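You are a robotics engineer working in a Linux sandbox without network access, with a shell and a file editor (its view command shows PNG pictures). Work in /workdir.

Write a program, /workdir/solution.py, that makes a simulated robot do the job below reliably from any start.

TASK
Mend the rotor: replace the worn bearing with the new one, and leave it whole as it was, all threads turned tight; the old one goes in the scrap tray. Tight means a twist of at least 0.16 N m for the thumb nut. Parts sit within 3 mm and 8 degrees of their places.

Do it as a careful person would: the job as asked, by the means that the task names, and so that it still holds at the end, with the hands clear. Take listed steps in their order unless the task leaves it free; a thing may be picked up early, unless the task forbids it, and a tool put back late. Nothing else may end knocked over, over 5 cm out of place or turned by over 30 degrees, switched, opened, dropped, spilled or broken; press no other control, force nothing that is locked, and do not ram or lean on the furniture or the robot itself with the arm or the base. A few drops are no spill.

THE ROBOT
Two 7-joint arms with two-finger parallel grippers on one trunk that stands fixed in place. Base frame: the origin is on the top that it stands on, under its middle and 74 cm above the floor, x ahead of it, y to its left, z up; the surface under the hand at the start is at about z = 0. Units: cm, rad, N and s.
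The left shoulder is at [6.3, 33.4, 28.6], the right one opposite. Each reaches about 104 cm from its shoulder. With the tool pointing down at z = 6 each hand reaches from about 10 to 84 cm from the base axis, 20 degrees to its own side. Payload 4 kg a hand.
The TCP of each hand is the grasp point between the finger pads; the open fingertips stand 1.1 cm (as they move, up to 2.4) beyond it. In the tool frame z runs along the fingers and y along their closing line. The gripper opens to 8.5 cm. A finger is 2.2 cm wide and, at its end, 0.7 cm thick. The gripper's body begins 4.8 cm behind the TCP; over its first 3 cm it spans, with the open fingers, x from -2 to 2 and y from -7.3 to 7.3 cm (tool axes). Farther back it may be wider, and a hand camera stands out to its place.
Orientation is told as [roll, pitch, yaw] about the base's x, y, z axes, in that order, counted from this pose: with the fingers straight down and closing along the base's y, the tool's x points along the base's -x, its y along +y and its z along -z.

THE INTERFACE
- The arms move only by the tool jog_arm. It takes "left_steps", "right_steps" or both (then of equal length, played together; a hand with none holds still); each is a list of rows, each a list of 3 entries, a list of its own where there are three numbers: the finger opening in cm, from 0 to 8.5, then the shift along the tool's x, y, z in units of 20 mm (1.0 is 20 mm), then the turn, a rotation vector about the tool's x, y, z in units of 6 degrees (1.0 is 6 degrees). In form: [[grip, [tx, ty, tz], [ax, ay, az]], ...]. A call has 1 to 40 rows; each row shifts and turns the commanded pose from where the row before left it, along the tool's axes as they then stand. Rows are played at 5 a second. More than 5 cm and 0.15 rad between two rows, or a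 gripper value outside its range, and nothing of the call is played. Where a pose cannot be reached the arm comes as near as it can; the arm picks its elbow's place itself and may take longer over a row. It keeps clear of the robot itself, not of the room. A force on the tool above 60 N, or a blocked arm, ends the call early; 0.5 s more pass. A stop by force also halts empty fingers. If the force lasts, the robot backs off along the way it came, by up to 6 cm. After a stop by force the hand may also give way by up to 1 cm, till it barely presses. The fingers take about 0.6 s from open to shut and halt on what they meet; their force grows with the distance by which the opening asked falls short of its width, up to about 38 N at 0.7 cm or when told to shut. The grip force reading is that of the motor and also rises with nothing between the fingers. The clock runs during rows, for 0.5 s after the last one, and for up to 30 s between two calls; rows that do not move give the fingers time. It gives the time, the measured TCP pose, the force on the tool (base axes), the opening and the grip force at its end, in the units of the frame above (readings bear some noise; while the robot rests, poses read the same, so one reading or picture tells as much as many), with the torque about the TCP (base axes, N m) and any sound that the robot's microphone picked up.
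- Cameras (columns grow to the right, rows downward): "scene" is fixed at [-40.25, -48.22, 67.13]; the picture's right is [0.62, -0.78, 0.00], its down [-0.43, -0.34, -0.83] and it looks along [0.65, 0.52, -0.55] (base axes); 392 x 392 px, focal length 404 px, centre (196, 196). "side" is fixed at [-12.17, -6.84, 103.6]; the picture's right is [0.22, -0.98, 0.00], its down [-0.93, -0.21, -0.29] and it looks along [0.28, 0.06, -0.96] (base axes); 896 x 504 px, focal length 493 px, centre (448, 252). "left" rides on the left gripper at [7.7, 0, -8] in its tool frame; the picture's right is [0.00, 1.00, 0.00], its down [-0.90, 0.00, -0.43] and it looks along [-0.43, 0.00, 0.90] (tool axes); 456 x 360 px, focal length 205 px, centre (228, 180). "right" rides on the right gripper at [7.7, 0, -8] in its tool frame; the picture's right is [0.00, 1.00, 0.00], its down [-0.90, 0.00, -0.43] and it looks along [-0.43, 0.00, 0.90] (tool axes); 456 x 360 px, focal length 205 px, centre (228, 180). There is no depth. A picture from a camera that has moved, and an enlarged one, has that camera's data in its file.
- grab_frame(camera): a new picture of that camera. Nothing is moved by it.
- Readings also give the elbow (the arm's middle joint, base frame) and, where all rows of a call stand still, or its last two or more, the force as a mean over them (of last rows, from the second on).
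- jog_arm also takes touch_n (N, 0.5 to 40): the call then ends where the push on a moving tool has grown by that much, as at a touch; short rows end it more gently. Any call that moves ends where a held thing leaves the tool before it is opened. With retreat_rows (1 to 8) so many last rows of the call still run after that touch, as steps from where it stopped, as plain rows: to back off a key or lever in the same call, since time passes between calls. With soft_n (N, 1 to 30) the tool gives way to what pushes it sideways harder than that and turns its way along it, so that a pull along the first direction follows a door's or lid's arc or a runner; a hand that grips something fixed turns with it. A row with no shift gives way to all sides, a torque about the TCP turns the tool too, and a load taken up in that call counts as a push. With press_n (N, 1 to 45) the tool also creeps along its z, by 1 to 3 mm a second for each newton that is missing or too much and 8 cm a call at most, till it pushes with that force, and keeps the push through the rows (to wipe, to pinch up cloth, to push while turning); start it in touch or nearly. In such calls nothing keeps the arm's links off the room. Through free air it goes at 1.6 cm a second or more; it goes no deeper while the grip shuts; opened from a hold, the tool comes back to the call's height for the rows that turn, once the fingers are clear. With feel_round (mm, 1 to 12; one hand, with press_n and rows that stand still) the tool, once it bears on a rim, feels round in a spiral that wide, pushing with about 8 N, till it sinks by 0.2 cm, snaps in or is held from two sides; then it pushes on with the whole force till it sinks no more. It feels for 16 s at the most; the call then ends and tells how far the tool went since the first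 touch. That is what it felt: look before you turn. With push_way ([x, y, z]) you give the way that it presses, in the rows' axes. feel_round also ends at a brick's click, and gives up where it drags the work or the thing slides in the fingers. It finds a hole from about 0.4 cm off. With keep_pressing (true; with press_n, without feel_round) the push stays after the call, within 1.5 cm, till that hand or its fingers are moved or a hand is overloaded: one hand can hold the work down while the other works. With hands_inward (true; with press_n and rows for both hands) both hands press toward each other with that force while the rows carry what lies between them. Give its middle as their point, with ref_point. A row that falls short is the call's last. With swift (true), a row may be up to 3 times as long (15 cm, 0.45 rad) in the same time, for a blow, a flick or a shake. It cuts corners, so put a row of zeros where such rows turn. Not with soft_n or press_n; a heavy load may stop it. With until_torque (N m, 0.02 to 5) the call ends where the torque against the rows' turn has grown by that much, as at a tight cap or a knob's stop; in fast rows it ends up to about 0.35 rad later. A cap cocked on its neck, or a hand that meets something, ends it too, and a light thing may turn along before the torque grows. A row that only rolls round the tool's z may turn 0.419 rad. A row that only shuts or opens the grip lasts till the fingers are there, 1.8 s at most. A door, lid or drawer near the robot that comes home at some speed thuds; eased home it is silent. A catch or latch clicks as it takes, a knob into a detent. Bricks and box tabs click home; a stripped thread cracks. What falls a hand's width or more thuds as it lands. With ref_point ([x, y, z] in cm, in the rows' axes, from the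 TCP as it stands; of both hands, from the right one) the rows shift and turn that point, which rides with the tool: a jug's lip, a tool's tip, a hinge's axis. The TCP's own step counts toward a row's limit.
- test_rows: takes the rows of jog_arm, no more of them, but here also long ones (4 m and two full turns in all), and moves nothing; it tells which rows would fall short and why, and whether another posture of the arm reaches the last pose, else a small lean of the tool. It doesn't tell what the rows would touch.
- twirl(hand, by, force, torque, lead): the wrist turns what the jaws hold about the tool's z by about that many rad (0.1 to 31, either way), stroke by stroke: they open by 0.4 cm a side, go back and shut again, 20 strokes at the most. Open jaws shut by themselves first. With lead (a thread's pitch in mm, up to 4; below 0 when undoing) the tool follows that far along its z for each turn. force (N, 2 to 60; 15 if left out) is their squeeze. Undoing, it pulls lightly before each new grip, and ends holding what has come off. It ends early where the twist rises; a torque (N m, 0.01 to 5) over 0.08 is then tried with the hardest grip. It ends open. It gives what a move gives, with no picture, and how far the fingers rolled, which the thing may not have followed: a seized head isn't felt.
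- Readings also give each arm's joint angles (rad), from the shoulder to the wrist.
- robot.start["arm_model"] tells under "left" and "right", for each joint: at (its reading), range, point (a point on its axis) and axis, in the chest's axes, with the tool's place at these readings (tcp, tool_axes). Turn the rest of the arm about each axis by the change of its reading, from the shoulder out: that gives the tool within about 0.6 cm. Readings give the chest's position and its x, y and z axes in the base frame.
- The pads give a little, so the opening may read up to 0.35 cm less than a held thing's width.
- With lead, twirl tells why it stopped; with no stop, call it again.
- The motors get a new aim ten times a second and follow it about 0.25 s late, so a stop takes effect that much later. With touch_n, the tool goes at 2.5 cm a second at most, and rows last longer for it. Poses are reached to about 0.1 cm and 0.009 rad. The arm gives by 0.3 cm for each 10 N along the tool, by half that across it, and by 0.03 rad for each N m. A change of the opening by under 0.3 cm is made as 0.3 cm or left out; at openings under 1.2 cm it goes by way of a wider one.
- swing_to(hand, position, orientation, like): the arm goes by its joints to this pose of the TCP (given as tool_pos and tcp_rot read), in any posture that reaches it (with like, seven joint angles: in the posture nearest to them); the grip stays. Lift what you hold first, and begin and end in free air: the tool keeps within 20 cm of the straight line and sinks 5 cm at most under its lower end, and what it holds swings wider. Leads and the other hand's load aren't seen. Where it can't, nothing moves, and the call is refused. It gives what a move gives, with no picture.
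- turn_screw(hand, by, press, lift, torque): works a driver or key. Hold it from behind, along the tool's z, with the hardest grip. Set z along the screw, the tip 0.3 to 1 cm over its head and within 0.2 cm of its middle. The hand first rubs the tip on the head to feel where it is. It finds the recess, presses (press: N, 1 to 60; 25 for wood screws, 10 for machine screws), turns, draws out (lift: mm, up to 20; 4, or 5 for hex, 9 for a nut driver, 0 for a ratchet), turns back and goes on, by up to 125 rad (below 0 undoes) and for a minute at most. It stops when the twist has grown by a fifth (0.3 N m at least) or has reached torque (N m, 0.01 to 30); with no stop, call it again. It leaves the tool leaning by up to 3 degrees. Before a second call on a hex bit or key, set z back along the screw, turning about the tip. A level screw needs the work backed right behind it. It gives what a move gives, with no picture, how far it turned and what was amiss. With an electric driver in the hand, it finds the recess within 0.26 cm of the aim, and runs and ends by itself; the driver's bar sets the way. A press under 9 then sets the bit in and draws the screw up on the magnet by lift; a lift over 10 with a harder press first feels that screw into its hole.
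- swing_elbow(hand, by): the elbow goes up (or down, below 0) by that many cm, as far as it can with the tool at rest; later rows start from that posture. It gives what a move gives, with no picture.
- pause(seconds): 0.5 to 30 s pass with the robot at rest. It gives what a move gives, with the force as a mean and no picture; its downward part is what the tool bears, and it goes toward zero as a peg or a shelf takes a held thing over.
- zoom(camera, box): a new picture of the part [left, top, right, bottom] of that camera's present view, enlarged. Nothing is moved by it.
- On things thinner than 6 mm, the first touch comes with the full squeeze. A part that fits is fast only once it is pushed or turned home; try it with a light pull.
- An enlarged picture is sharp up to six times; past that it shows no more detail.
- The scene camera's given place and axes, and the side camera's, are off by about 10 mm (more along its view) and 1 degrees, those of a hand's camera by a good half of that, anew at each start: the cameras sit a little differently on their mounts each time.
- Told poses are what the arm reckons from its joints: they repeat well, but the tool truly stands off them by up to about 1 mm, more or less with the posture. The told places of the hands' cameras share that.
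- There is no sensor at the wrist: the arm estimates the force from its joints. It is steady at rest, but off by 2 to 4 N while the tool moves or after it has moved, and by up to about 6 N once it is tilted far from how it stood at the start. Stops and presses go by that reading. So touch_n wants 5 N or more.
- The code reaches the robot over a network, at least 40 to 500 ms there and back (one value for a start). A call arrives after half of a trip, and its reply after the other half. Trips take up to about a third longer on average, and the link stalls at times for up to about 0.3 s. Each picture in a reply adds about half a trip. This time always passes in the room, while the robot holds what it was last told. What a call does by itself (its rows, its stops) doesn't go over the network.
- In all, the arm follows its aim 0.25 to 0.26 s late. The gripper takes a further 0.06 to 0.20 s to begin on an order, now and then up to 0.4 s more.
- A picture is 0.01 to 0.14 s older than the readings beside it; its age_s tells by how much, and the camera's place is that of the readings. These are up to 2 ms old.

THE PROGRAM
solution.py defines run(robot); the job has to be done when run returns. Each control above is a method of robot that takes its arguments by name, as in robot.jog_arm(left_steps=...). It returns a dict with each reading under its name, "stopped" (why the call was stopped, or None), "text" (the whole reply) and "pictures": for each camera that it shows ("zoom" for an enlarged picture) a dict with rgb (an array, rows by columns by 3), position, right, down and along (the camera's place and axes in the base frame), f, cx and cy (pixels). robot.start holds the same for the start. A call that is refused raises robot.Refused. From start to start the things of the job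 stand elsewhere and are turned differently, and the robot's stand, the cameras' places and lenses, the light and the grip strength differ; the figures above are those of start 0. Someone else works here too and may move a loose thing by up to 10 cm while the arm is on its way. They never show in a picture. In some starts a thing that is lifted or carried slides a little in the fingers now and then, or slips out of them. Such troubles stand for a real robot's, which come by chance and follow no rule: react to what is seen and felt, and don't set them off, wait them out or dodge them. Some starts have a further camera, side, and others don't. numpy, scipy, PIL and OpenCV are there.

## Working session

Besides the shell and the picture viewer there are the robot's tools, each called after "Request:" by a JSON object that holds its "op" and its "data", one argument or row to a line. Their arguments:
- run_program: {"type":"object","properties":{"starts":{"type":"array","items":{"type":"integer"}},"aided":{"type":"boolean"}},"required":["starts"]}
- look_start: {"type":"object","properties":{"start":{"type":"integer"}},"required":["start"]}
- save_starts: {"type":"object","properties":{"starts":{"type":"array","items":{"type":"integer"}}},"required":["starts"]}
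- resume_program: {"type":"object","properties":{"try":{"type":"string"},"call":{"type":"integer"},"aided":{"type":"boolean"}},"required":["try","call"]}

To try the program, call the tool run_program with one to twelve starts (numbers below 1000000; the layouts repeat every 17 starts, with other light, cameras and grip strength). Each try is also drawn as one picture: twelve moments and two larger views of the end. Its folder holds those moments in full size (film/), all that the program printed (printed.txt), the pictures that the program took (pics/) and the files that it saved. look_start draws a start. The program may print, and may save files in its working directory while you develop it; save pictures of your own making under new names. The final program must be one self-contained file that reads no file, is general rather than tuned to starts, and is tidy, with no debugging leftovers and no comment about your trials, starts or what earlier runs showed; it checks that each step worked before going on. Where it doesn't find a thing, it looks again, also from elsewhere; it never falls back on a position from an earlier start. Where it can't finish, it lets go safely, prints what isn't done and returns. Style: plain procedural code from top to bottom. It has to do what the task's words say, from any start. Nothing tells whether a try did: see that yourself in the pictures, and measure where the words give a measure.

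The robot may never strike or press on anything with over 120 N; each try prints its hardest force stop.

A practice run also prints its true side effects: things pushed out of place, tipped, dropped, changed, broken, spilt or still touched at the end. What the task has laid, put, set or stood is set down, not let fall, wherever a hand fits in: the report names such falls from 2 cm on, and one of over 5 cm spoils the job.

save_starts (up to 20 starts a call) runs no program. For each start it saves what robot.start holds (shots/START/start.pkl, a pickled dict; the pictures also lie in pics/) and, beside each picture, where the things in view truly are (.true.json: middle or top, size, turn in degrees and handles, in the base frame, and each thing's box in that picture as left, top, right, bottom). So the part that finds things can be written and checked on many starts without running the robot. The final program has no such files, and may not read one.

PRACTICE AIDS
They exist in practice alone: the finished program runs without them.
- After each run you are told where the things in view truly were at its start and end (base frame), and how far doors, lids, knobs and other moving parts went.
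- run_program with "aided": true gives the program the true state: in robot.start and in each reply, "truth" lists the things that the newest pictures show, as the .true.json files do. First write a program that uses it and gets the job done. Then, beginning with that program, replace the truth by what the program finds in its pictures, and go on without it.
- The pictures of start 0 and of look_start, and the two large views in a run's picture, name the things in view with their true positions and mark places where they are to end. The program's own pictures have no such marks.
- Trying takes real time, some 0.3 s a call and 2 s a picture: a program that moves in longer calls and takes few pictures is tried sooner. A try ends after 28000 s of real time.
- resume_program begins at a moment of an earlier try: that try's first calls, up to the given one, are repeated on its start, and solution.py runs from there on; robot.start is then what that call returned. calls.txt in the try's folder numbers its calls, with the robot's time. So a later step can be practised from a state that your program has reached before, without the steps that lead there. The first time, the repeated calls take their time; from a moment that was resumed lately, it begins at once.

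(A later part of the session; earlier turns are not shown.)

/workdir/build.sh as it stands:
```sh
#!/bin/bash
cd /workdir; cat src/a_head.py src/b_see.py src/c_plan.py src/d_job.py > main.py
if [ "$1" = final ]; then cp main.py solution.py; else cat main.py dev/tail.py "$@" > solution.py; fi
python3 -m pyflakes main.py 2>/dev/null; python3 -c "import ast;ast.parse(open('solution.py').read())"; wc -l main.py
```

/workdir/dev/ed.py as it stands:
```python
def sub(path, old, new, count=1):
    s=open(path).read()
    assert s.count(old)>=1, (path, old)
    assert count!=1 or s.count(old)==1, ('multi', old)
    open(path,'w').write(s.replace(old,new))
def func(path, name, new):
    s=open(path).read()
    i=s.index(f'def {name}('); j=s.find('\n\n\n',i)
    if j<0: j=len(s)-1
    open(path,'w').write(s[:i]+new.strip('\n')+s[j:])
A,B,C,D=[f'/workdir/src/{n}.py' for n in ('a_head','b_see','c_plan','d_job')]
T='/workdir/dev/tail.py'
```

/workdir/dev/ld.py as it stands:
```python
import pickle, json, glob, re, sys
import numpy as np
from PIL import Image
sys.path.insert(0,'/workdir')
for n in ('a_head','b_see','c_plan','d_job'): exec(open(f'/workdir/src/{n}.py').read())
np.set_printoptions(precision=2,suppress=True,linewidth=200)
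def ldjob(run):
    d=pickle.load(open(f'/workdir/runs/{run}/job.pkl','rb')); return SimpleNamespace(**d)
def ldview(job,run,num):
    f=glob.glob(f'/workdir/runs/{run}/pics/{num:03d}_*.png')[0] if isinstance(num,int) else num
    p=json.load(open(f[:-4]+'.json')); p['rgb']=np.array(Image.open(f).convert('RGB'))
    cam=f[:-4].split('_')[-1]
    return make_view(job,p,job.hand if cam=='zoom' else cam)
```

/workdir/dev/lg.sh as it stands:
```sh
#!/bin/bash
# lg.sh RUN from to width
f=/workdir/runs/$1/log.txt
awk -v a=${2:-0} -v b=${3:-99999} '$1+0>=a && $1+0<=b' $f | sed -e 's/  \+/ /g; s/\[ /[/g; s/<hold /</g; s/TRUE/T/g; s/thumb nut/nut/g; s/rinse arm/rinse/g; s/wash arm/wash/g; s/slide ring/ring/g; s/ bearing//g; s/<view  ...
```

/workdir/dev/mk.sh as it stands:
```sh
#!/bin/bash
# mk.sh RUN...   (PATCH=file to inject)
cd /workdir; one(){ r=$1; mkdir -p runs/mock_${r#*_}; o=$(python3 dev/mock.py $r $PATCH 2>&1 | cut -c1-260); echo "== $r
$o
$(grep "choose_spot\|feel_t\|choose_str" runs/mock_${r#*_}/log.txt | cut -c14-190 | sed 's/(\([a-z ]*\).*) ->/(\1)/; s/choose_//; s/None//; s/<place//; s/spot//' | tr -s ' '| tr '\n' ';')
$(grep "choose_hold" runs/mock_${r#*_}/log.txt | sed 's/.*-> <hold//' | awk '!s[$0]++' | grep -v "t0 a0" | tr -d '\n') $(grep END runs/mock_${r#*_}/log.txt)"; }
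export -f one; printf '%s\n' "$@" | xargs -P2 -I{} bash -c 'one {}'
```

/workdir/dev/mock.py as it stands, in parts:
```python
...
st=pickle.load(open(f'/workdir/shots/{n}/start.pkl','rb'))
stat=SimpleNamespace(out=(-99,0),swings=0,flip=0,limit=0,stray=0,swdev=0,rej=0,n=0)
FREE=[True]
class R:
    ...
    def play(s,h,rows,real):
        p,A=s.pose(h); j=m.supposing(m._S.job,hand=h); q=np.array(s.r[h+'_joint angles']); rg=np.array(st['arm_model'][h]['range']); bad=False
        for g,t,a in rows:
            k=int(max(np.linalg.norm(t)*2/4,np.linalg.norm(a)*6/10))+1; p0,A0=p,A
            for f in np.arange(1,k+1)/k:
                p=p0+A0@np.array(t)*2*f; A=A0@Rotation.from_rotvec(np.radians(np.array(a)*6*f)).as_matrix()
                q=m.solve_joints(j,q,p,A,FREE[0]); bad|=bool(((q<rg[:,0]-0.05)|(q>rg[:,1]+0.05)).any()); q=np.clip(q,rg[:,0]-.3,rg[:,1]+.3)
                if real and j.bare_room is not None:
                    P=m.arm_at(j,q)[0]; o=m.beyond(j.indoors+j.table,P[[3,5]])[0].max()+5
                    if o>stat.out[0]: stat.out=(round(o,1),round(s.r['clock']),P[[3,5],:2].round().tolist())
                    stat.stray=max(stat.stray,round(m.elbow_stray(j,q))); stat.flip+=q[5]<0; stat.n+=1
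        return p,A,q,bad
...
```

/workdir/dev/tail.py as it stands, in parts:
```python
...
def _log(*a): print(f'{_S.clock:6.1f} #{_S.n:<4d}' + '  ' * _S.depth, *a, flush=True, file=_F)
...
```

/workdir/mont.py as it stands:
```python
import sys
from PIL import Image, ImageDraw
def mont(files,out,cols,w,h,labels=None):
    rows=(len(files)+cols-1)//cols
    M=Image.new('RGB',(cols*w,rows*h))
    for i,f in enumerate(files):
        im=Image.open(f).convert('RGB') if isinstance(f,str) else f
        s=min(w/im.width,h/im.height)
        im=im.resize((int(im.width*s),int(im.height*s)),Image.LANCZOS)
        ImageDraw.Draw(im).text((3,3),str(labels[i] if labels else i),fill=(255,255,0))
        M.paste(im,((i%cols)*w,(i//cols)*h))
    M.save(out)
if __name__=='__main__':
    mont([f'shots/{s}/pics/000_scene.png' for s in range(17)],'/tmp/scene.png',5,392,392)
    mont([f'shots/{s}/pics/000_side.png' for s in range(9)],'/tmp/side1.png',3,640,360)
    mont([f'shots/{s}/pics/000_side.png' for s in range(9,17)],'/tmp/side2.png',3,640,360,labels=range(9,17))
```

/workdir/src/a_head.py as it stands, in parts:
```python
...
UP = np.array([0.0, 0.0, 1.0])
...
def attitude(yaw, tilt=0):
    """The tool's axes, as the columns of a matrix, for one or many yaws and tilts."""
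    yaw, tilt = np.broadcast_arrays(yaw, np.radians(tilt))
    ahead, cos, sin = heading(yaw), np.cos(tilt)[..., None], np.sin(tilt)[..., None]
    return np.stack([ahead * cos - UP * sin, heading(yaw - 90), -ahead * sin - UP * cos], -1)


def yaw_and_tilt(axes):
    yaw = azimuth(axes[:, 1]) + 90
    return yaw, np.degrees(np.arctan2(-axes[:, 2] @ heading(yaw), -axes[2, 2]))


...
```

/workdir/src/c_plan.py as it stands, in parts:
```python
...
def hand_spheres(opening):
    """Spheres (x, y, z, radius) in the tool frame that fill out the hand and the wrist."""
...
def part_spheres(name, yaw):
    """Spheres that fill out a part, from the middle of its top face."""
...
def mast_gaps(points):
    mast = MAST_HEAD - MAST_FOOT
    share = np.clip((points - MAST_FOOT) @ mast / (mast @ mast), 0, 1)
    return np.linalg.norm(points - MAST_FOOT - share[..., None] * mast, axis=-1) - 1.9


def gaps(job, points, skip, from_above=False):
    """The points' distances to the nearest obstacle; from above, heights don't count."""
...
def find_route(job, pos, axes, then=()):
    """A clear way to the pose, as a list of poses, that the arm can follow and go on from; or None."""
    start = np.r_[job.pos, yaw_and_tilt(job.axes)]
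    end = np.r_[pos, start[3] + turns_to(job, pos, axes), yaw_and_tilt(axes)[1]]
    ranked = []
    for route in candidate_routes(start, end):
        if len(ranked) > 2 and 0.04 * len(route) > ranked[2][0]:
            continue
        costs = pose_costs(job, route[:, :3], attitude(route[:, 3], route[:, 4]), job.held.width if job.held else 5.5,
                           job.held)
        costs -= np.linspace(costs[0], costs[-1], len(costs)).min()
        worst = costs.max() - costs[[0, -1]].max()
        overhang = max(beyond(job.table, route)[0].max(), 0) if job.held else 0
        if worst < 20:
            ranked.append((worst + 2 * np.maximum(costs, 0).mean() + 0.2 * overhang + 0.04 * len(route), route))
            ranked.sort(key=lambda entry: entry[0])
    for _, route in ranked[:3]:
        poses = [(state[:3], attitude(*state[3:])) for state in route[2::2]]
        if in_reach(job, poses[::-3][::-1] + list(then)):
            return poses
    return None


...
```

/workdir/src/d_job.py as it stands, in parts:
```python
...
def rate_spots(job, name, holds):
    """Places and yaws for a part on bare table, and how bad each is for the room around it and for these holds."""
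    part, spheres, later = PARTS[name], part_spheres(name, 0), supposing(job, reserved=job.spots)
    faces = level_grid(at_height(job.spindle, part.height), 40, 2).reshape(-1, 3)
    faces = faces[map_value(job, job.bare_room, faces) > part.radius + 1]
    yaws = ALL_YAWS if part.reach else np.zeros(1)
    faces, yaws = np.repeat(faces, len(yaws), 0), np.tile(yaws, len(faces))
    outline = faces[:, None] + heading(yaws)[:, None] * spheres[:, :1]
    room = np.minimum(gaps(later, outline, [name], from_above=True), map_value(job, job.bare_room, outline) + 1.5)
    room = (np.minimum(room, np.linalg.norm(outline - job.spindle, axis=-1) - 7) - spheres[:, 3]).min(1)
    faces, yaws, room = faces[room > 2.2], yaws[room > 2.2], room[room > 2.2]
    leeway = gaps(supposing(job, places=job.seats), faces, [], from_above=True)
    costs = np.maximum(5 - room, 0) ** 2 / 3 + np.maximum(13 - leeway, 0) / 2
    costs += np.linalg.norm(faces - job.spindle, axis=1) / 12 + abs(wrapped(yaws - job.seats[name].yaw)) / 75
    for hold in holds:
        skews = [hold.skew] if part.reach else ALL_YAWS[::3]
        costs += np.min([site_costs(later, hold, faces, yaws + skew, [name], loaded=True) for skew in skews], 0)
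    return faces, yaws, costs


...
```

```bash
cd /workdir; cat > /tmp/e2.py <<'E'
import sys; sys.path.insert(0,'/workdir/dev')
from ed import *
sub(C,'''        costs -= np.linspace(costs[0], costs[-1], len(costs)).min()
        worst = costs.max() - costs[[0, -1]].max()
''','''        worst, excess = costs.max() - max(costs[0], costs[-1]), np.maximum(costs - min(costs[0], costs[-1]), 0)
''')
sub(C,"worst + 2 * np.maximum(costs, 0).mean() + 0.2","worst + 2 * excess.mean() + 0.2")
M='/workdir/dev/mock.py'
sub(M,"rej=0,n=0)","rej=0,n=0,room=(9,0),mast=(99,0))")
sub(M,"""                    stat.stray=max""","""                    if p[2]>19.2 and j.hand==h:
                        sp=m.hand_spheres(5)
                        if j.held:
                            ld=m.part_spheres(j.held.name,-j.held.skew); ld[:,:3]=j.held.offset+ld[:,:3]@m.attitude(0,j.held.tilt); sp=np.vstack([sp,ld])
                        rm=(m.gaps(j,p+sp[:,:3]@A.T,[])-sp[:,3]).min()
                        if rm<stat.room[0]: stat.room=(round(rm,1),round(s.r['clock']))
                        rm=m.mast_gaps(np.vstack([np.linspace(P[1],P[3],9),np.linspace(P[3],P[5],9)])).min()
                        if rm<stat.mast[0]: stat.mast=(round(rm,1),round(s.r['clock']))
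                    stat.stray=max""")
E
python3 /tmp/e2.py; ./build.sh; export OMP_NUM_THREADS=1; time dev/mk.sh 015_start3 015_start20 015_start12 014_start0 014_start6 014_start9
```

```text
1448 main.py
== 015_start3
The rotor is mended and the worn bearing lies in the scrap tray.
{'out': ((8.2), 391, [[11.0, 39.0], [10.0, 15.0]]), 'swings': 44, 'flip': (18), 'limit': 0, 'stray': 12, 'swdev': (2.7), 'rej': 0, 'n': 1548, 'room': ((0.5), 26), 'mast': ((11.1), 24)}
 strokes() <hold thumb nut t-40 a0 s0> [-185.57 -105.57]; feel_table() ; feel_table() ; () True [14.48 13.08 2.6 ] 75.0>; feel_table() True ; () True [ 42.48 -36.92 2. ] 105.0>; () True [ 30.48 -16.92 1.7 ] 0.0>; feel_table() ; feel_table() ; feel_table() ; feel_table() ; feel_table() ; feel_table() ; () True [ 28.48 -10.92 0.8 ] 0.0>; feel_table() ; () True [ 34.48 -20.92 2. ] 0.0>;
 wash arm t-18 a3.6 s0>  rinse arm t-30 a0 s202>  slide ring t-40 a0 s0>  spacer t-40 a0 s0>  worn bearing t-40 a0 s0>  new bearing t-40 a0 s0>  thumb nut t-40 a0 s0>   560.8 #476  END real 40 cpu 36
== 015_start20
The rotor is mended and the worn bearing lies in the scrap tray.
{'out': ((3.6), 344, [[9.0, 35.0], [2.0, 12.0]]), 'swings': 36, 'flip': (12), 'limit': 0, 'stray': 12, 'swdev': (2.4), 'rej': 0, 'n': 1611, 'room': ((0.5), 25), 'mast': ((8.3), 115)}
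 strokes() <hold thumb nut t-40 a0 s0> [-185.69 -105.69]; feel_table() ; feel_table() ; feel_table() True ; feel_table() True ; () True [ 42.36 -36.92 2.6 ] 300.0>; feel_table() ; () True [16.36 15.08 2. ] 240.0>; () True [ 30.36 -16.92 1.7 ] 0.0>; feel_table() ; feel_table() ; feel_table() ; feel_table() True ; () True [-15.64 -14.92 0.8 ] 0.0>; feel_table() ; feel_table() ; () True [ 28.36 -10.92 2. ] 0.0>;
 wash arm t-18 a3.6 s0>  rinse arm t-30 a0 s202>  slide ring t-40 a0 s0>  spacer t-40 a0 s0>  worn bearing t-40 a0 s0>  new bearing t-40 a0 s0>  thumb nut t-40 a0 s0>   563.3 #485  END real 41 cpu 35
== 014_start0
The rotor is mended and the worn bearing lies in the scrap tray.
{'out': ((5.4), 308, [[2.0, 36.0], [26.0, 25.0]]), 'swings': 6, 'flip': (0), 'limit': 0, 'stray': 11, 'swdev': (1.4), 'rej': 0, 'n': 1883, 'room': ((1.5), 286), 'mast': ((9.4), 364)}
 strokes() <hold thumb nut t0 a0 s0> [-194.33 25.67]; feel_table() True ; () True [25.78 1.01 2.6 ] 75.0>; feel_table() True ; () True [ 27.78 -20.99 2. ] 255.0>; () True [ 19.78 -24.99 1.7 ] 0.0>; feel_table() True ; () True [ 33.78 -26.99 0.8 ] 0.0>; () True [ 1.78 -14.99 2. ] 0.0>;
 wash arm t0 a-3.8 s180>  worn bearing t-30 a0 s0>  new bearing t-30 a0 s0>   464.2 #401  END real 16 cpu 14
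== 014_start6
The rotor is mended and the worn bearing lies in the scrap tray.
{'out': ((7.5), 106, [[13.0, -26.0], [35.0, -14.0]]), 'swings': 10, 'flip': (0), 'limit': 0, 'stray': 15, 'swdev': (1.3), 'rej': 0, 'n': 1965, 'room': ((1.5), 343), 'mast': ((12.3), 260)}
 strokes() <hold thumb nut t0 a0 s0> [-32.01 187.99]; feel_table() False ; feel_table() False ; feel_table() False ; feel_table() False ; feel_table() True ; () True [25.16 20.05 2.6 ] 105.0>; feel_table() False ; feel_table() True ; () True [29.16 -1.95 2. ] 225.0>; () True [ 1.16 18.05 1.7 ] 0.0>; feel_table() True ; () True [ 29.16 -11.95 0.8 ] 0.0>; () True [ 5.16 14.05 2. ] 0.0>;
 wash arm t0 a3.8 s0>  worn bearing t-30 a0 s0>  new bearing t-30 a0 s0>   501.3 #443  END real 14 cpu 13
== 014_start9
The rotor is mended and the worn bearing lies in the scrap tray.
{'out': ((3.3), 299, [[19.0, 28.0], [29.0, 8.0]]), 'swings': 6, 'flip': (0), 'limit': 0, 'stray': 10, 'swdev': (1.4), 'rej': 0, 'n': 1829, 'room': ((1.5), 307), 'mast': ((14.9), 322)}
 strokes() <hold thumb nut t0 a0 s0> [-184.37 35.63]; feel_table() False ; feel_table() False ; feel_table() True ; () True [ 25.21 -25.95 2.6 ] 75.0>; feel_table() False ; () True [ 19.21 -21.95 2. ] 255.0>; feel_table() False ; () True [ 11.21 -19.95 1.7 ] 0.0>; feel_table() True ; () True [27.21 -3.95 0.8 ] 0.0>; () True [27.21 4.05 2. ] 0.0>;
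 wash arm t0 a3.8 s180>  worn bearing t-30 a0 s0>  new bearing t-30 a0 s0>   459.6 #418  END real 14 cpu 12
== 015_start12
The rotor is mended and the worn bearing lies in the scrap tray.
{'out': ((9.5), 95, [[-6.0, -18.0], [-33.0, -12.0]]), 'swings': 23, 'flip': (0), 'limit': 0, 'stray': 11, 'swdev': (1.6), 'rej': 0, 'n': 1881, 'room': ((0.1), 435), 'mast': ((1.7), 384)}
 strokes() <hold thumb nut t0 a0 s0> [ 92.89 252.89]; () True [23.46 15.81 2.6 ] 30.0>; () True [19.46 33.81 2. ] 120.0>; () True [17.46 19.81 1.7 ] 0.0>; feel_table() True ; () True [-34.54 -2.19 0.8 ] 0.0>; () True [-22.54 -14.19 2. ] 0.0>; () True [-24.54 -4.19 1.2 ] 0.0>;
 wash arm t0 a3.8 s0>  worn bearing t-30 a0 s0>  new bearing t-30 a0 s0>   551.3 #515  END real 81 cpu 72
real	2m2.843s
user	3m2.263s
sys	0m1.741s
```

```bash
cd /workdir; cat > /tmp/e3.py <<'E'
import sys; sys.path.insert(0,'/workdir/dev')
from ed import *
sub(D,'''    for hold in holds:
        skews =''','''    swept = np.linspace(job.bases[job.hand], np.linspace(job.spindle, faces, 8), 8) + 48 * UP
    costs += np.maximum(8 - mast_gaps(swept).min((0, 1)), 0)
    for hold in holds:
        skews =''')
E
python3 /tmp/e3.py; ./build.sh; export OMP_NUM_THREADS=1; time dev/mk.sh 015_start12 015_start3 015_start20 ; python3 dev/spots.py mock_start12 mock_start3
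```

```text
1450 main.py
== 015_start12
The rotor is mended and the worn bearing lies in the scrap tray.
{'out': ((2.7), 44, [[6.0, -35.0], [7.0, -8.0]]), 'swings': 14, 'flip': (0), 'limit': 0, 'stray': 11, 'swdev': (1.5), 'rej': 2, 'n': 1730, 'room': ((0.3), 188), 'mast': ((9.4), 24)}
 strokes() <hold thumb nut t0 a0 s0> [ 92.89 252.89]; () True [23.46 15.81 2.6 ] 30.0>; () True [19.46 33.81 2. ] 120.0>; () True [17.46 19.81 1.7 ] 0.0>; feel_table() ; feel_table() True ; () True [-6.54 25.81 0.8 ] 0.0>; feel_table() ; () True [9.46 3.81 2. ] 0.0>; () True [15.46 25.81 1.2 ] 0.0>;
 wash arm t0 a3.8 s0>  worn bearing t-30 a0 s0>  new bearing t-30 a0 s0>   475.6 #428  END real 27 cpu 24
== 015_start3
The rotor is mended and the worn bearing lies in the scrap tray.
{'out': ((8.2), 390, [[11.0, 39.0], [10.0, 15.0]]), 'swings': 44, 'flip': (18), 'limit': 0, 'stray': 12, 'swdev': (2.7), 'rej': 0, 'n': 1546, 'room': ((0.5), 26), 'mast': ((11.1), 24)}
 strokes() <hold thumb nut t-40 a0 s0> [-185.57 -105.57]; feel_table() ; feel_table() ; () True [14.48 13.08 2.6 ] 75.0>; feel_table() True ; () True [ 42.48 -36.92 2. ] 105.0>; () True [ 30.48 -16.92 1.7 ] 0.0>; feel_table() ; feel_table() ; feel_table() ; feel_table() ; feel_table() ; () True [ 28.48 -10.92 0.8 ] 0.0>; feel_table() ; () True [ 34.48 -20.92 2. ] 0.0>;
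 wash arm t-18 a3.6 s0>  rinse arm t-30 a0 s202>  slide ring t-40 a0 s0>  spacer t-40 a0 s0>  worn bearing t-40 a0 s0>  new bearing t-40 a0 s0>  thumb nut t-40 a0 s0>   559.4 #472  END real 40 cpu 35
== 015_start20
The rotor is mended and the worn bearing lies in the scrap tray.
{'out': ((3.6), 344, [[9.0, 35.0], [2.0, 12.0]]), 'swings': 42, 'flip': (19), 'limit': 0, 'stray': 12, 'swdev': (2.4), 'rej': 0, 'n': 1627, 'room': ((0.5), 25), 'mast': ((9.7), 425)}
 strokes() <hold thumb nut t-40 a0 s0> [-185.69 -105.69]; feel_table() ; feel_table() ; feel_table() True ; feel_table() True ; () True [ 42.36 -36.92 2.6 ] 300.0>; feel_table() ; () True [16.36 15.08 2. ] 240.0>; () True [ 30.36 -16.92 1.7 ] 0.0>; feel_table() ; feel_table() ; feel_table() ; feel_table() ; () True [18.36 1.08 0.8 ] 0.0>; feel_table() ; feel_table() ; () True [ 28.36 -10.92 2. ] 0.0>;
 wash arm t-18 a3.6 s0>  rinse arm t-30 a0 s202>  slide ring t-40 a0 s0>  spacer t-40 a0 s0>  worn bearing t-40 a0 s0>  new bearing t-40 a0 s0>  thumb nut t-40 a0 s0>   580.0 #493  END real 37 cpu 36
real	1m5.269s
user	1m35.258s
sys	0m0.826s
```

View /tmp/a.png

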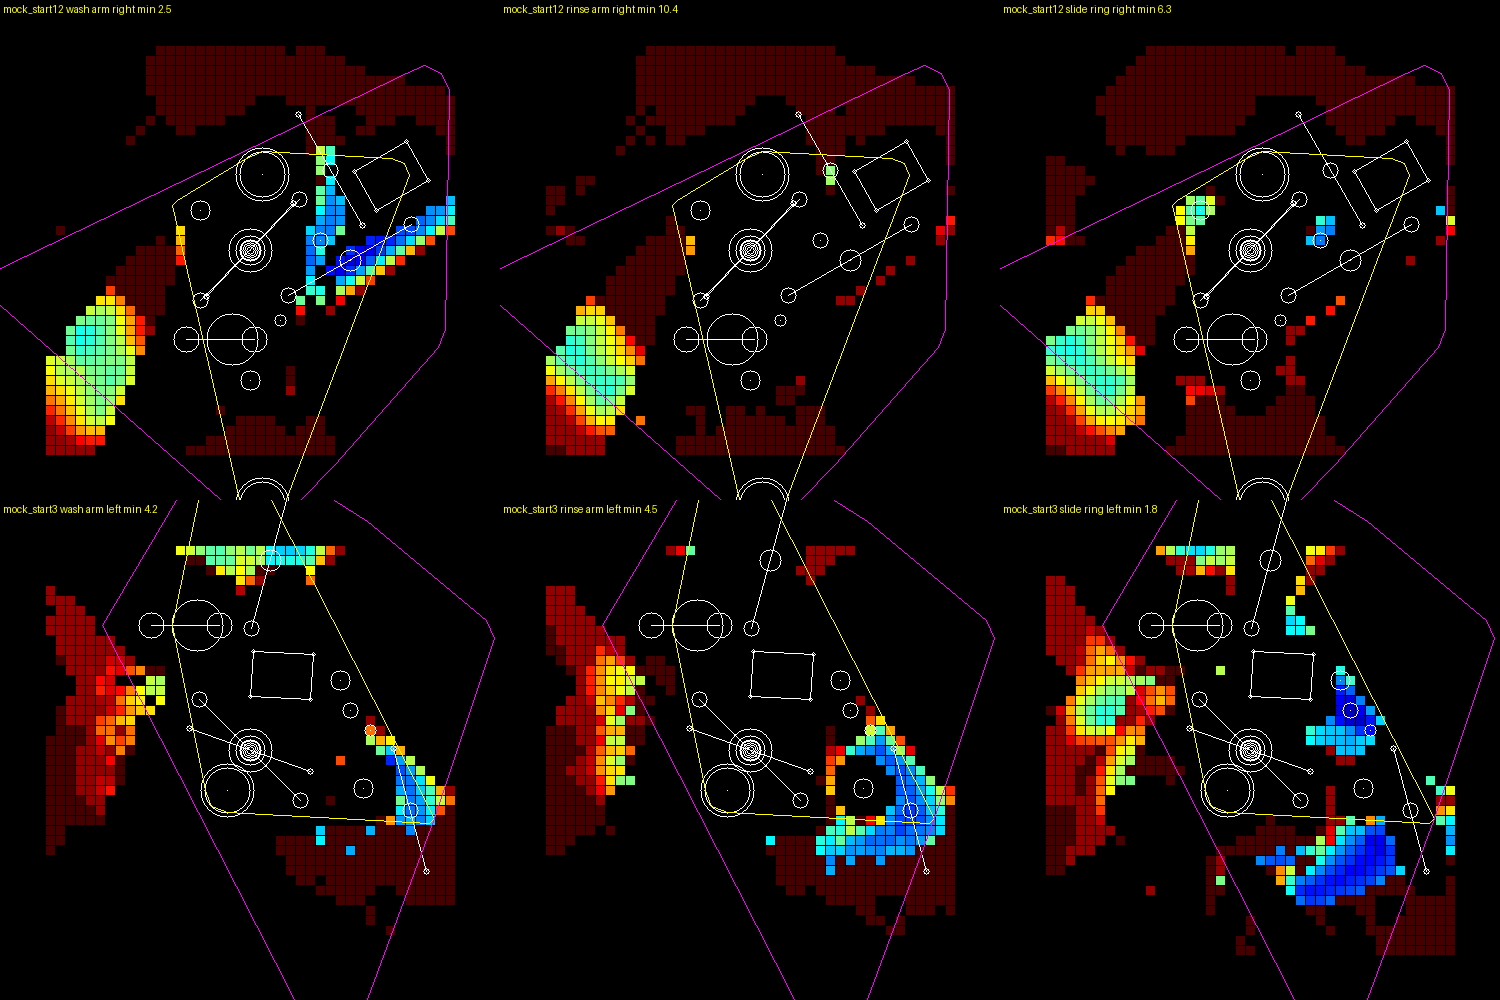

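```bash
cd /workdir; for r in mock_start3 mock_start20; do dev/lg.sh $r 0 9999 220 | grep -B2 -A1 -E 'elbow.*dt [0-9.]+ \[[^]]* -[0-9.]+ [-0-9.]+ ?\] \[' | grep -v 'end ' | cut -c1-200 | head -50; done
```

```text
(no output)
```

```bash
cd /workdir; python3 - <<'E'
import re
for r in ('mock_start3','mock_start20'):
    L=open(f'runs/{r}/log.txt').read().split('\n')
    for i,l in enumerate(L):
        if ' elbow ' in l:
            qs=re.findall(r'\[([^\[\]]*)\]',l.split(' dt ')[1])
            q=[float(x) for x in qs[0].split()]
            if q[5]<0.15:
                nxt=next(x for x in L[i:] if 'approach' in x)
                print(r,re.sub(r' +',' ',l[:12]),qs[0],'|',qs[1],'\n      ',re.sub(r' +',' ',nxt)[:170])
E
grep -n "DEV\|LIMIT" runs/mock_start3/log.txt runs/mock_start20/log.txt | cut -c1-220 | head
```

```text
mock_start3  533.1 #449   0.87  0.53 -0.62  1.94 -0.22  0.13  0.73 |  1.31  0.45  0.    1.96 -1.27  0.35  1.68 
        533.8 #450 approach(<hold thumb nut t-40 a0 s0>, [ 10.48 -24.92 13.9 ], -105.57, [rotor], 99) -> -105.57 q=[ 1.31 0.45 0. 1.96 -1.27 0.35 1.68]
runs/mock_start3/log.txt:180: 265.1 #239          DEV [-0.3  1.4 -2.2] dip -2.2 at [ 11. -24.  20.] None [ 0.75  0.62 -0.69  1.83 -0.38  0.34  1.18] [ 1.21  0.51  0.    1.85 -1.1   0.59  1.77]
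runs/mock_start3/log.txt:342: 531.1 #448          DEV [ 0.   1.7 -2.2] dip -2.2 at [ 11. -24.  20.] thumb nut [ 0.87  0.53 -0.62  1.94 -0.22  0.13  0.73] [ 1.31  0.45  0.    1.96 -1.27  0.35  1.68]
```

```bash
cd /workdir; python3 - <<'E'
import sys; sys.path.insert(0,'/workdir/dev')
from ed import *
sub('/workdir/dev/mock.py',"stat.flip+=q[5]<0;","stat.flip+=q[5]<0; q[5]<0 and m._log('FLIP',p,m.yaw_and_tilt(A),q);")
E
export OMP_NUM_THREADS=1; dev/mk.sh 015_start3 >/dev/null; dev/lg.sh mock_start3 0 9999 200 | grep -B2 -A2 FLIP | cut -c1-200 | head -60
```

```text
 123.8 #146 turn_hand([10.48 -24.92 13.97], -105.57, -185.57) -> -185.57 q=[1.03 1.06 -0.38 0.93 -0.31 1.49 2.04]
 124.5 #147 grip(<nut t-40 a0 s0>) -> True p=[11.33 -25.01 15.05] F=[0. 0. 0.] M=[0. 0. 0.3] w=3.4 g=30.0 
 124.5 #147 FLIP [10.71 -24.11 15.08] (np.float64(254.43274250253745), np.float64(-40.000000000000064)) [0.87 0.64 -0.64 1.99 -1.12 -0.02 1.68]
 127.4 #148 turn_hand([10.48 -24.92 13.97], -185.57, -105.57) -> -105.57 p=[10.71 -24.11 15.08] F=[0. 0. 0.] M=[0. 0. 0.3] w=3.4 g=30.0 q=[0.87 0.64 -0.64 1.99 -1.12 -0.02 1.68]
 127.4 #148 FLIP [10.71 -24.11 15.08] (np.float64(254.43274250253748), np.float64(-40.000000000000085)) [0.87 0.64 -0.64 1.99 -1.12 -0.02 1.68]
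 128.1 #149 let_go() Mz=0.0 scrap tray: 
 128.1 #149 FLIP [10.71 -24.11 15.08] (np.float64(254.43274250253748), np.float64(-40.000000000000085)) [0.87 0.64 -0.64 1.99 -1.12 -0.02 1.68]
 131.0 #150 turn_hand([10.48 -24.92 14], -105.57, -185.57) -> -185.57 q=[1.04 1.05 -0.35 0.93 -0.33 1.5 2.05]
 131.7 #151 grip(<nut t-40 a0 s0>) -> True p=[11.33 -25.01 15.08] F=[0. 0. 0.] M=[0. 0. 0.3] w=3.4 g=30.0 
 131.7 #151 FLIP [10.71 -24.11 15.12] (np.float64(254.43274250253745), np.float64(-40.00000000000009)) [0.87 0.64 -0.64 1.99 -1.18 -0.02 1.74]
 134.6 #152 turn_hand([10.48 -24.92 14], -185.57, -105.57) -> -105.57 p=[10.71 -24.11 15.12] F=[0. 0. 0.] M=[0. 0. 0.3] w=3.4 g=30.0 q=[0.87 0.64 -0.64 1.99 -1.18 -0.02 1.74]
 134.6 #152 FLIP [10.71 -24.11 15.12] (np.float64(254.43274250253754), np.float64(-40.00000000000011)) [0.87 0.64 -0.64 1.99 -1.18 -0.02 1.74]
 135.3 #153 let_go() Mz=0.0 scrap tray: 
 135.3 #153 FLIP [10.71 -24.11 15.12] (np.float64(254.43274250253756), np.float64(-40.0000000000001)) [0.87 0.64 -0.64 1.99 -1.18 -0.02 1.74]
 138.2 #154 turn_hand([10.48 -24.92 14.03], -105.57, -185.57) -> -185.57 q=[1.06 1.04 -0.3 0.93 -0.37 1.5 2.07]
 138.9 #155 grip(<nut t-40 a0 s0>) -> True p=[11.33 -25.01 15.12] F=[0. 0. 0.] M=[0. 0. 0.3] w=3.4 g=30.0 
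 138.9 #155 FLIP [10.71 -24.11 15.15] (np.float64(254.43274250253754), np.float64(-40.00000000000012)) [0.86 0.64 -0.64 1.99 -1.27 -0.02 1.83]
 141.8 #156 turn_hand([10.48 -24.92 14.03], -185.57, -105.57) -> -105.57 p=[10.71 -24.11 15.15] F=[0. 0. 0.] M=[0. 0. 0.3] w=3.4 g=30.0 q=[0.86 0.64 -0.64 1.99 -1.27 -0.02 1.83]
 141.8 #156 FLIP [10.71 -24.11 15.15] (np.float64(254.4327425025376), np.float64(-40.00000000000014)) [0.86 0.64 -0.64 1.99 -1.27 -0.02 1.83]
 142.5 #157 let_go() Mz=0.0 scrap tray: 
 142.5 #157 FLIP [10.71 -24.11 15.15] (np.float64(254.4327425025376), np.float64(-40.00000000000016)) [0.86 0.64 -0.64 1.99 -1.27 -0.02 1.83]
 145.4 #158 turn_hand([10.48 -24.92 14.07], -105.57, -185.57) -> -185.57 q=[1.09 1.04 -0.23 0.93 -0.43 1.52 2.1 ]
 146.1 #159 grip(<nut t-40 a0 s0>) -> True p=[11.33 -25.01 15.15] F=[0. 0. 0.] M=[0. 0. 0.3] w=3.4 g=30.0 
 146.1 #159 FLIP [10.71 -24.11 15.18] (np.float64(254.43274250253756), np.float64(-40.00000000000019)) [0.88 0.63 -0.62 1.99 -1.5 -0. 2.05]
 149.0 #160 turn_hand([10.48 -24.92 14.07], -185.57, -105.57) -> -105.57 p=[10.71 -24.11 15.18] F=[0. 0. 0.] M=[0. 0. 0.3] w=3.4 g=30.0 q=[0.88 0.63 -0.62 1.99 -1.5 -0. 2.05]
 149.0 #160 FLIP [10.71 -24.11 15.18] (np.float64(254.4327425025376), np.float64(-40.00000000000019)) [0.84 0.65 -0.68 1.99 -1.47 -0.05 2.04]
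 149.7 #161 let_go() Mz=0.0 scrap tray: 
 149.7 #161 FLIP [10.71 -24.11 15.18] (np.float64(254.4327425025376), np.float64(-40.000000000000185)) [0.83 0.65 -0.69 1.99 -1.46 -0.05 2.04]
 152.6 #162 turn_hand([10.48 -24.92 14.1 ], -105.57, -185.57) -> -185.57 q=[1.11 1.03 -0.16 0.93 -0.48 1.53 2.13]
 153.3 #163 grip(<nut t-40 a0 s0>) -> True p=[11.33 -25.01 15.18] F=[0. 0. 0.] M=[0. 0. 0.3] w=3.4 g=30.0 
--
 159.8 #166 turn_hand([10.48 -24.92 14.13], -105.57, -185.57) -> -185.57 q=[1.04 1.05 -0.35 0.92 -0.33 1.5 2.05]
 160.5 #167 grip(<nut t-40 a0 s0>) -> True p=[11.33 -25.01 15.22] F=[0. 0. 0.] M=[0. 0. 0.3] w=3.4 g=30.0 
 160.5 #167 FLIP [10.71 -24.11 15.25] (np.float64(254.4327425025376), np.float64(-40.00000000000022)) [0.87 0.63 -0.62 1.99 -1.17 -0.01 1.72]
 163.4 #168 turn_hand([10.48 -24.92 14.13], -185.57, -105.57) -> -105.57 p=[10.71 -24.11 15.25] F=[0. 0. 0.] M=[0. 0. 0.3] w=3.4 g=30.0 q=[0.87 0.63 -0.62 1.99 -1.17 -0.01 1.72]
 163.4 #168 FLIP [10.71 -24.11 15.25] (np.float64(254.43274250253762), np.float64(-40.000000000000206)) [0.87 0.63 -0.62 1.99 -1.17 -0.01 1.72]
 164.1 #169 let_go() Mz=0.0 scrap tray: 
 164.1 #169 FLIP [10.71 -24.11 15.25] (np.float64(254.43274250253762), np.float64(-40.000000000000206)) [0.87 0.63 -0.62 1.99 -1.17 -0.01 1.72]
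 167.0 #170 turn_hand([10.48 -24.92 14.17], -105.57, -185.57) -> -185.57 q=[1.05 1.04 -0.31 0.93 -0.36 1.5 2.06]
 167.7 #171 grip(<nut t-40 a0 s0>) -> True p=[11.33 -25.01 15.25] F=[0. 0. 0.] M=[0. 0. 0.3] w=3.4 g=30.0 
 167.7 #171 FLIP [10.71 -24.11 15.28] (np.float64(254.43274250253762), np.float64(-40.00000000000022)) [0.87 0.63 -0.62 1.99 -1.25 -0. 1.8 ]
 170.6 #172 turn_hand([10.48 -24.92 14.17], -185.57, -105.57) -> -105.57 p=[10.71 -24.11 15.28] F=[0. 0. 0.] M=[0. 0. 0.3] w=3.4 g=30.0 q=[0.87 0.63 -0.62 1.99 -1.25 -0. 1.8 ]
 170.6 #172 FLIP [10.71 -24.11 15.28] (np.float64(254.43274250253765), np.float64(-40.000000000000206)) [0.87 0.63 -0.62 1.99 -1.25 -0. 1.8 ]
 171.3 #173 let_go() Mz=0.0 scrap tray: 
 171.3 #173 FLIP [10.71 -24.11 15.28] (np.float64(254.43274250253765), np.float64(-40.000000000000206)) [0.87 0.63 -0.62 1.99 -1.25 -0. 1.8 ]
 174.2 #174 turn_hand([10.48 -24.92 14.2 ], -105.57, -185.57) -> -185.57 q=[1.08 1.04 -0.25 0.93 -0.41 1.52 2.09]
 174.9 #175 grip(<nut t-40 a0 s0>) -> True p=[11.33 -25.01 15.28] F=[0. 0. 0.] M=[0. 0. 0.3] w=3.4 g=30.0 
```

```bash
cd /workdir; export OMP_NUM_THREADS=1; time dev/mk.sh 015_start{2,4,8,10,11,13,14,15,16} 014_start{1,5,7} | cut -c1-420
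```

```text
== 015_start2
The rotor is mended and the worn bearing lies in the scrap tray.
{'out': ((3.2), 295, [[31.0, -19.0], [30.0, -8.0]]), 'swings': 5, 'flip': (0), 'limit': 0, 'stray': 9, 'swdev': (1.1), 'rej': 0, 'n': 1776, 'room': ((1.5), 276), 'mast': ((10.6), 246)}
 strokes() <hold thumb nut t0 a0 s0> [-27.59 192.41]; feel_table() True ; () True [27.75 3.05 2.6 ] 270.0>; () True [ 5.75 17.05 2. ] 330.0>; () True [21.75 9.05 1.7 ] 0.0>; feel_table() True ; () True [29.75 27.05 0.8 ] 0.0>; () True [-0.25 13.05 2. ] 0.0>;
 wash arm t0 a3.8 s180>  worn bearing t-30 a0 s0>  new bearing t-30 a0 s0>   434.1 #384  END real 11 cpu 11
== 015_start4
The rotor is mended and the worn bearing lies in the scrap tray.
{'out': ((6.2), 314, [[4.0, 39.0], [28.0, 25.0]]), 'swings': 8, 'flip': (0), 'limit': 0, 'stray': 10, 'swdev': (1.2), 'rej': 0, 'n': 1858, 'room': ((1.5), 290), 'mast': ((12.9), 49)}
 strokes() <hold thumb nut t0 a0 s0> [-194.39 25.61]; feel_table() True ; () True [27.75 1. 2.6 ] 90.0>; feel_table() True ; () True [ 25.75 -23. 2. ] 300.0>; () True [ 19.75 -27. 1.7 ] 0.0>; () True [21.75 -3. 0.8 ] 0.0>; feel_table() ; feel_table() True ; () True [ 23.75 -33. 2. ] 0.0>;
 wash arm t0 a-3.8 s180>  worn bearing t-30 a0 s0>  new bearing t-30 a0 s0>   463.3 #404  END real 15 cpu 14
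== 015_start8
The rotor is mended and the worn bearing lies in the scrap tray.
{'out': ((4.8), 290, [[8.0, 37.0], [-7.0, 18.0]]), 'swings': 10, 'flip': (0), 'limit': 0, 'stray': 10, 'swdev': (1.8), 'rej': 0, 'n': 1811, 'room': ((1.5), 278), 'mast': ((8.9), 373)}
 strokes() <hold thumb nut t0 a0 s0> [-194.27 25.73]; feel_table() True ; () True [ 27.82 -11.04 2.6 ] 270.0>; feel_table() True ; () True [ 35.82 -19.04 2. ] 270.0>; () True [ 21.82 -27.04 1.7 ] 0.0>; () True [ 1.82 -19.04 0.8 ] 0.0>; feel_table() ; () True [21.82 -3.04 2. ] 0.0>;
 wash arm t0 a-3.8 s0>  worn bearing t-30 a0 s0>  new bearing t-30 a0 s0>   453.6 #394  END real 12 cpu 12
== 015_start10
The rotor is mended and the worn bearing lies in the scrap tray.
{'out': ((3.0), 216, [[20.0, -24.0], [30.0, -11.0]]), 'swings': 14, 'flip': (0), 'limit': 0, 'stray': 9, 'swdev': (1.2), 'rej': 0, 'n': 1829, 'room': ((1.5), 286), 'mast': ((13.5), 78)}
 strokes() <hold thumb nut t0 a0 s0> [-25.62 194.38]; () True [23.72 12.94 2.6 ] 135.0>; feel_table() True ; () True [ 29.72 -11.06 2. ] 330.0>; () True [29.72 -3.06 1.7 ] 0.0>; feel_table() True ; () True [31.72 18.94 0.8 ] 0.0>; () True [25.72 18.94 2. ] 0.0>;
 wash arm t0 a-3.8 s0>  worn bearing t-30 a0 s0>  new bearing t-30 a0 s0>   464.8 #396  END real 12 cpu 12
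== 015_start13
The rotor is mended and the worn bearing lies in the scrap tray.
{'out': ((2.7), 55, [[6.0, 40.0], [15.0, 16.0]]), 'swings': 7, 'flip': (0), 'limit': 0, 'stray': 8, 'swdev': (1.0), 'rej': 0, 'n': 1858, 'room': ((1.5), 283), 'mast': ((11.6), 198)}
 strokes() <hold thumb nut t0 a0 s0> [-193.3 26.7]; feel_table() True ; () True [29.88 -4.12 2.6 ] 90.0>; () True [21.88 -2.12 2. ] 270.0>; () True [ 1.88 -18.12 1.7 ] 0.0>; feel_table() True ; () True [ 29.88 -26.12 0.8 ] 0.0>; () True [ 23.88 -28.12 2. ] 0.0>;
 wash arm t0 a4.8 s180>  worn bearing t-30 a0 s0>  new bearing t-30 a0 s0>   458.5 #392  END real 12 cpu 11
== 015_start11
The rotor is mended and the worn bearing lies in the scrap tray.
{'out': ((5.9), 285, [[3.0, 38.0], [27.0, 24.0]]), 'swings': 9, 'flip': (0), 'limit': 0, 'stray': 11, 'swdev': (1.4), 'rej': 0, 'n': 1757, 'room': ((1.5), 307), 'mast': ((9.8), 173)}
 strokes() <hold thumb nut t0 a0 s0> [-194.33 25.67]; () True [23.76 3.05 2.6 ] 255.0>; feel_table() True ; () True [ 23.76 -28.95 2. ] 270.0>; () True [ 1.76 -18.95 1.7 ] 0.0>; () True [ 17.76 -24.95 0.8 ] 0.0>; () True [ -0.24 -12.95 2. ] 0.0>;
 wash arm t0 a-3.8 s0>  worn bearing t-30 a0 s0>  new bearing t-30 a0 s0>   435.1 #377  END real 15 cpu 13
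== 015_start14
The rotor is mended and the worn bearing lies in the scrap tray.
{'out': ((4.9), 47, [[8.0, 37.0], [5.0, 12.0]]), 'swings': 7, 'flip': (0), 'limit': 0, 'stray': 13, 'swdev': (1.0), 'rej': 0, 'n': 1776, 'room': ((1.5), 264), 'mast': ((14.0), 273)}
 strokes() <hold thumb nut t0 a0 s0> [-194.23 25.77]; () True [21.81 1.09 2.6 ] 285.0>; feel_table() ; feel_table() True ; () True [ 29.81 -20.91 2. ] 240.0>; () True [29.81 -0.91 1.7 ] 0.0>; () True [ 19.81 -26.91 0.8 ] 0.0>; () True [29.81 7.09 2. ] 0.0>;
 wash arm t0 a-3.8 s0>  worn bearing t-30 a0 s0>  new bearing t-30 a0 s0>   436.7 #381  END real 12 cpu 12
== 015_start15
The rotor is mended and the worn bearing lies in the scrap tray.
{'out': ((3.0), 42, [[13.0, 9.0], [22.0, -21.0]]), 'swings': 4, 'flip': (0), 'limit': 0, 'stray': 8, 'swdev': (0.9), 'rej': 2, 'n': 1799, 'room': ((1.5), 262), 'mast': ((11.2), 182)}
 strokes() <hold thumb nut t0 a0 s0> [-192.14 27.86]; feel_table() True ; () True [29.87 -2.93 2.6 ] 270.0>; () True [21.87 -0.93 2. ] 270.0>; () True [ 1.87 -18.93 1.7 ] 0.0>; () True [ 9.87 -18.93 0.8 ] 0.0>; () True [ 15.87 -14.93 2. ] 0.0>;
 wash arm t0 a3.8 s0>  worn bearing t-30 a0 s0>  new bearing t-30 a0 s0>   439.9 #382  END real 13 cpu 12
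== 014_start1
The rotor is mended and the worn bearing lies in the scrap tray.
{'out': ((9.7), 79, [[18.0, -1.0], [29.0, 29.0]]), 'swings': 6, 'flip': (0), 'limit': 2, 'stray': 7, 'swdev': (0.6), 'rej': 28, 'n': 1746, 'room': ((1.5), 273), 'mast': ((13.7), 237)}
 strokes() <hold thumb nut t0 a0 s0> [-27.69 192.31]; feel_table() True ; () True [27.77 2.92 2.6 ] 90.0>; feel_table() True ; () True [23.77 24.92 2. ] 0.0>; () True [19.77 2.92 1.7 ] 0.0>; () True [21.77 16.92 0.8 ] 0.0>; () True [ 1.77 18.92 2. ] 0.0>;
 wash arm t0 a3.8 s0>  worn bearing t-30 a0 s0>  new bearing t-30 a0 s0>   433.0 #410  END real 13 cpu 13
== 015_start16
The rotor is mended and the worn bearing lies in the scrap tray.
{'out': ((0.9), 422, [[-2.0, 8.0], [-6.0, -21.0]]), 'swings': 7, 'flip': (0), 'limit': 0, 'stray': 11, 'swdev': (1.3), 'rej': 0, 'n': 2016, 'room': ((1.2), 297), 'mast': ((6.8), 422)}
 strokes() <hold thumb nut t0 a0 s0> [-193.67 26.33]; feel_table() False ; feel_table() False ; feel_table() False ; feel_table() False ; feel_table() False ; feel_table() True ; () True [ 22.22 -25.04 2.6 ] 90.0>; feel_table() False ; feel_table() True ; () True [22.22 4.96 2. ] 300.0>; () True [22.22 -5.04 1.7 ] 0.0>; () True [ 14.22 -25.04 0.8 ] 0.0>; feel_table() True ; () True [ -5.78 -21.04 2. ] 0.0>;
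 wash arm t0 a-3.8 s180>  worn bearing t-30 a0 s0>  new bearing t-30 a0 s0>   514.5 #459  END real 19 cpu 18
== 014_start5
The rotor is mended and the worn bearing lies in the scrap tray.
{'out': ((4.7), 287, [[4.0, 37.0], [21.0, 15.0]]), 'swings': 9, 'flip': (0), 'limit': 0, 'stray': 9, 'swdev': (1.0), 'rej': 0, 'n': 1768, 'room': ((1.4), 306), 'mast': ((9.8), 170)}
 strokes() <hold thumb nut t0 a0 s0> [-194.2 25.8]; () True [ 21.87 -25.06 2.6 ] 75.0>; () True [25.87 0.94 2. ] 240.0>; () True [ 1.87 -19.06 1.7 ] 0.0>; feel_table() True ; () True [ 27.87 -31.06 0.8 ] 0.0>; () True [ -0.13 -13.06 2. ] 0.0>;
 wash arm t0 a-3.8 s180>  worn bearing t-30 a0 s0>  new bearing t-30 a0 s0>   439.7 #381  END real 17 cpu 16
== 014_start7
The rotor is mended and the worn bearing lies in the scrap tray.
{'out': ((4.0), 69, [[28.0, -4.0], [44.0, 23.0]]), 'swings': 9, 'flip': (0), 'limit': 1, 'stray': 8, 'swdev': (1.0), 'rej': 0, 'n': 1819, 'room': ((1.5), 273), 'mast': ((14.9), 21)}
 strokes() <hold thumb nut t0 a0 s0> [-25.79 194.21]; feel_table() True ; () True [27.83 2.96 2.6 ] 75.0>; feel_table() True ; () True [37.83 20.96 2. ] 270.0>; () True [21.83 10.96 1.7 ] 0.0>; feel_table() ; () True [15.83 14.96 0.8 ] 0.0>; () True [31.83 -5.04 2. ] 0.0>;
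 wash arm t0 a-3.8 s0>  worn bearing t-30 a0 s0>  new bearing t-30 a0 s0>   452.6 #393  END real 13 cpu 12
real	1m28.009s
user	2m34.901s
sys	0m3.064s
```

```bash
cd /workdir; dev/lg.sh mock_start1 0 9999 200 | grep -B2 -A3 -E 'LIMIT|test:' | cut -c1-170 | uniq -f2 | head -50; dev/lg.sh mock_start7 0 9999 200 | grep -B2 -A3 -E 'LIMIT' | cut -c1-170
```

```text
 289.2 #248 take(new)
 289.2 #248 pick(new)
 289.2 #249 test: (joint at its end)
 289.2 #263 approach(<new t-30 a0 s0>, [19.3 -12.6 1.2], all, [new]) -> 180.00 q=[1.51 0.45 0.25 1.51 -0.11 1.2 1.89]
 289.2 #263 choose_hold(new, <place [19.3 -12.6 1.2] 0.0>, [new]) -> <new t-30 a0 s0> 
 289.2 #264 test: (joint at its end)
 292.6 #280 approach(<new t-30 a0 s0>, [19.3 -12.6 1.2], all, [new], 3.20) -> 180.00 q=[0.78 0.65 0.24 2.16 -0.54 0.89 3.05]
 293.3 #282 LIMIT [0.76 0.74 0.21 2.17 -0.59 0.81 3.11]
 295.7 #284 grip(<new t-30 a0 s0>) -> True p=[19.91 -12.6 2.6 ] F=[0. 0. 0.] M=[0. 0. 0.3] w=4.2 g=30.0 
 297.6 #285 end pick -> True 
 297.6 #285 mount()
 0.0 #0 change_hands(right)
 0.0 #0 stand_aside()
 0.7 #1 LIMIT [2.31 -0.06 0.72 0.62 0.17 1.26 3.17]
 5.2 #2 survey()
 17.7 #17 update_map() 
 19.9 #20 approach(<nut t0 a0 s0>, [9.83 4.96 16.9 ], [-35.79 -50.79 -20.79 -65.79 -5.79], [rotor], 0) -> -20.79 q=[1.53 0.33 0.08 1.92 -0.03 0.9 -1.8 ]
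```

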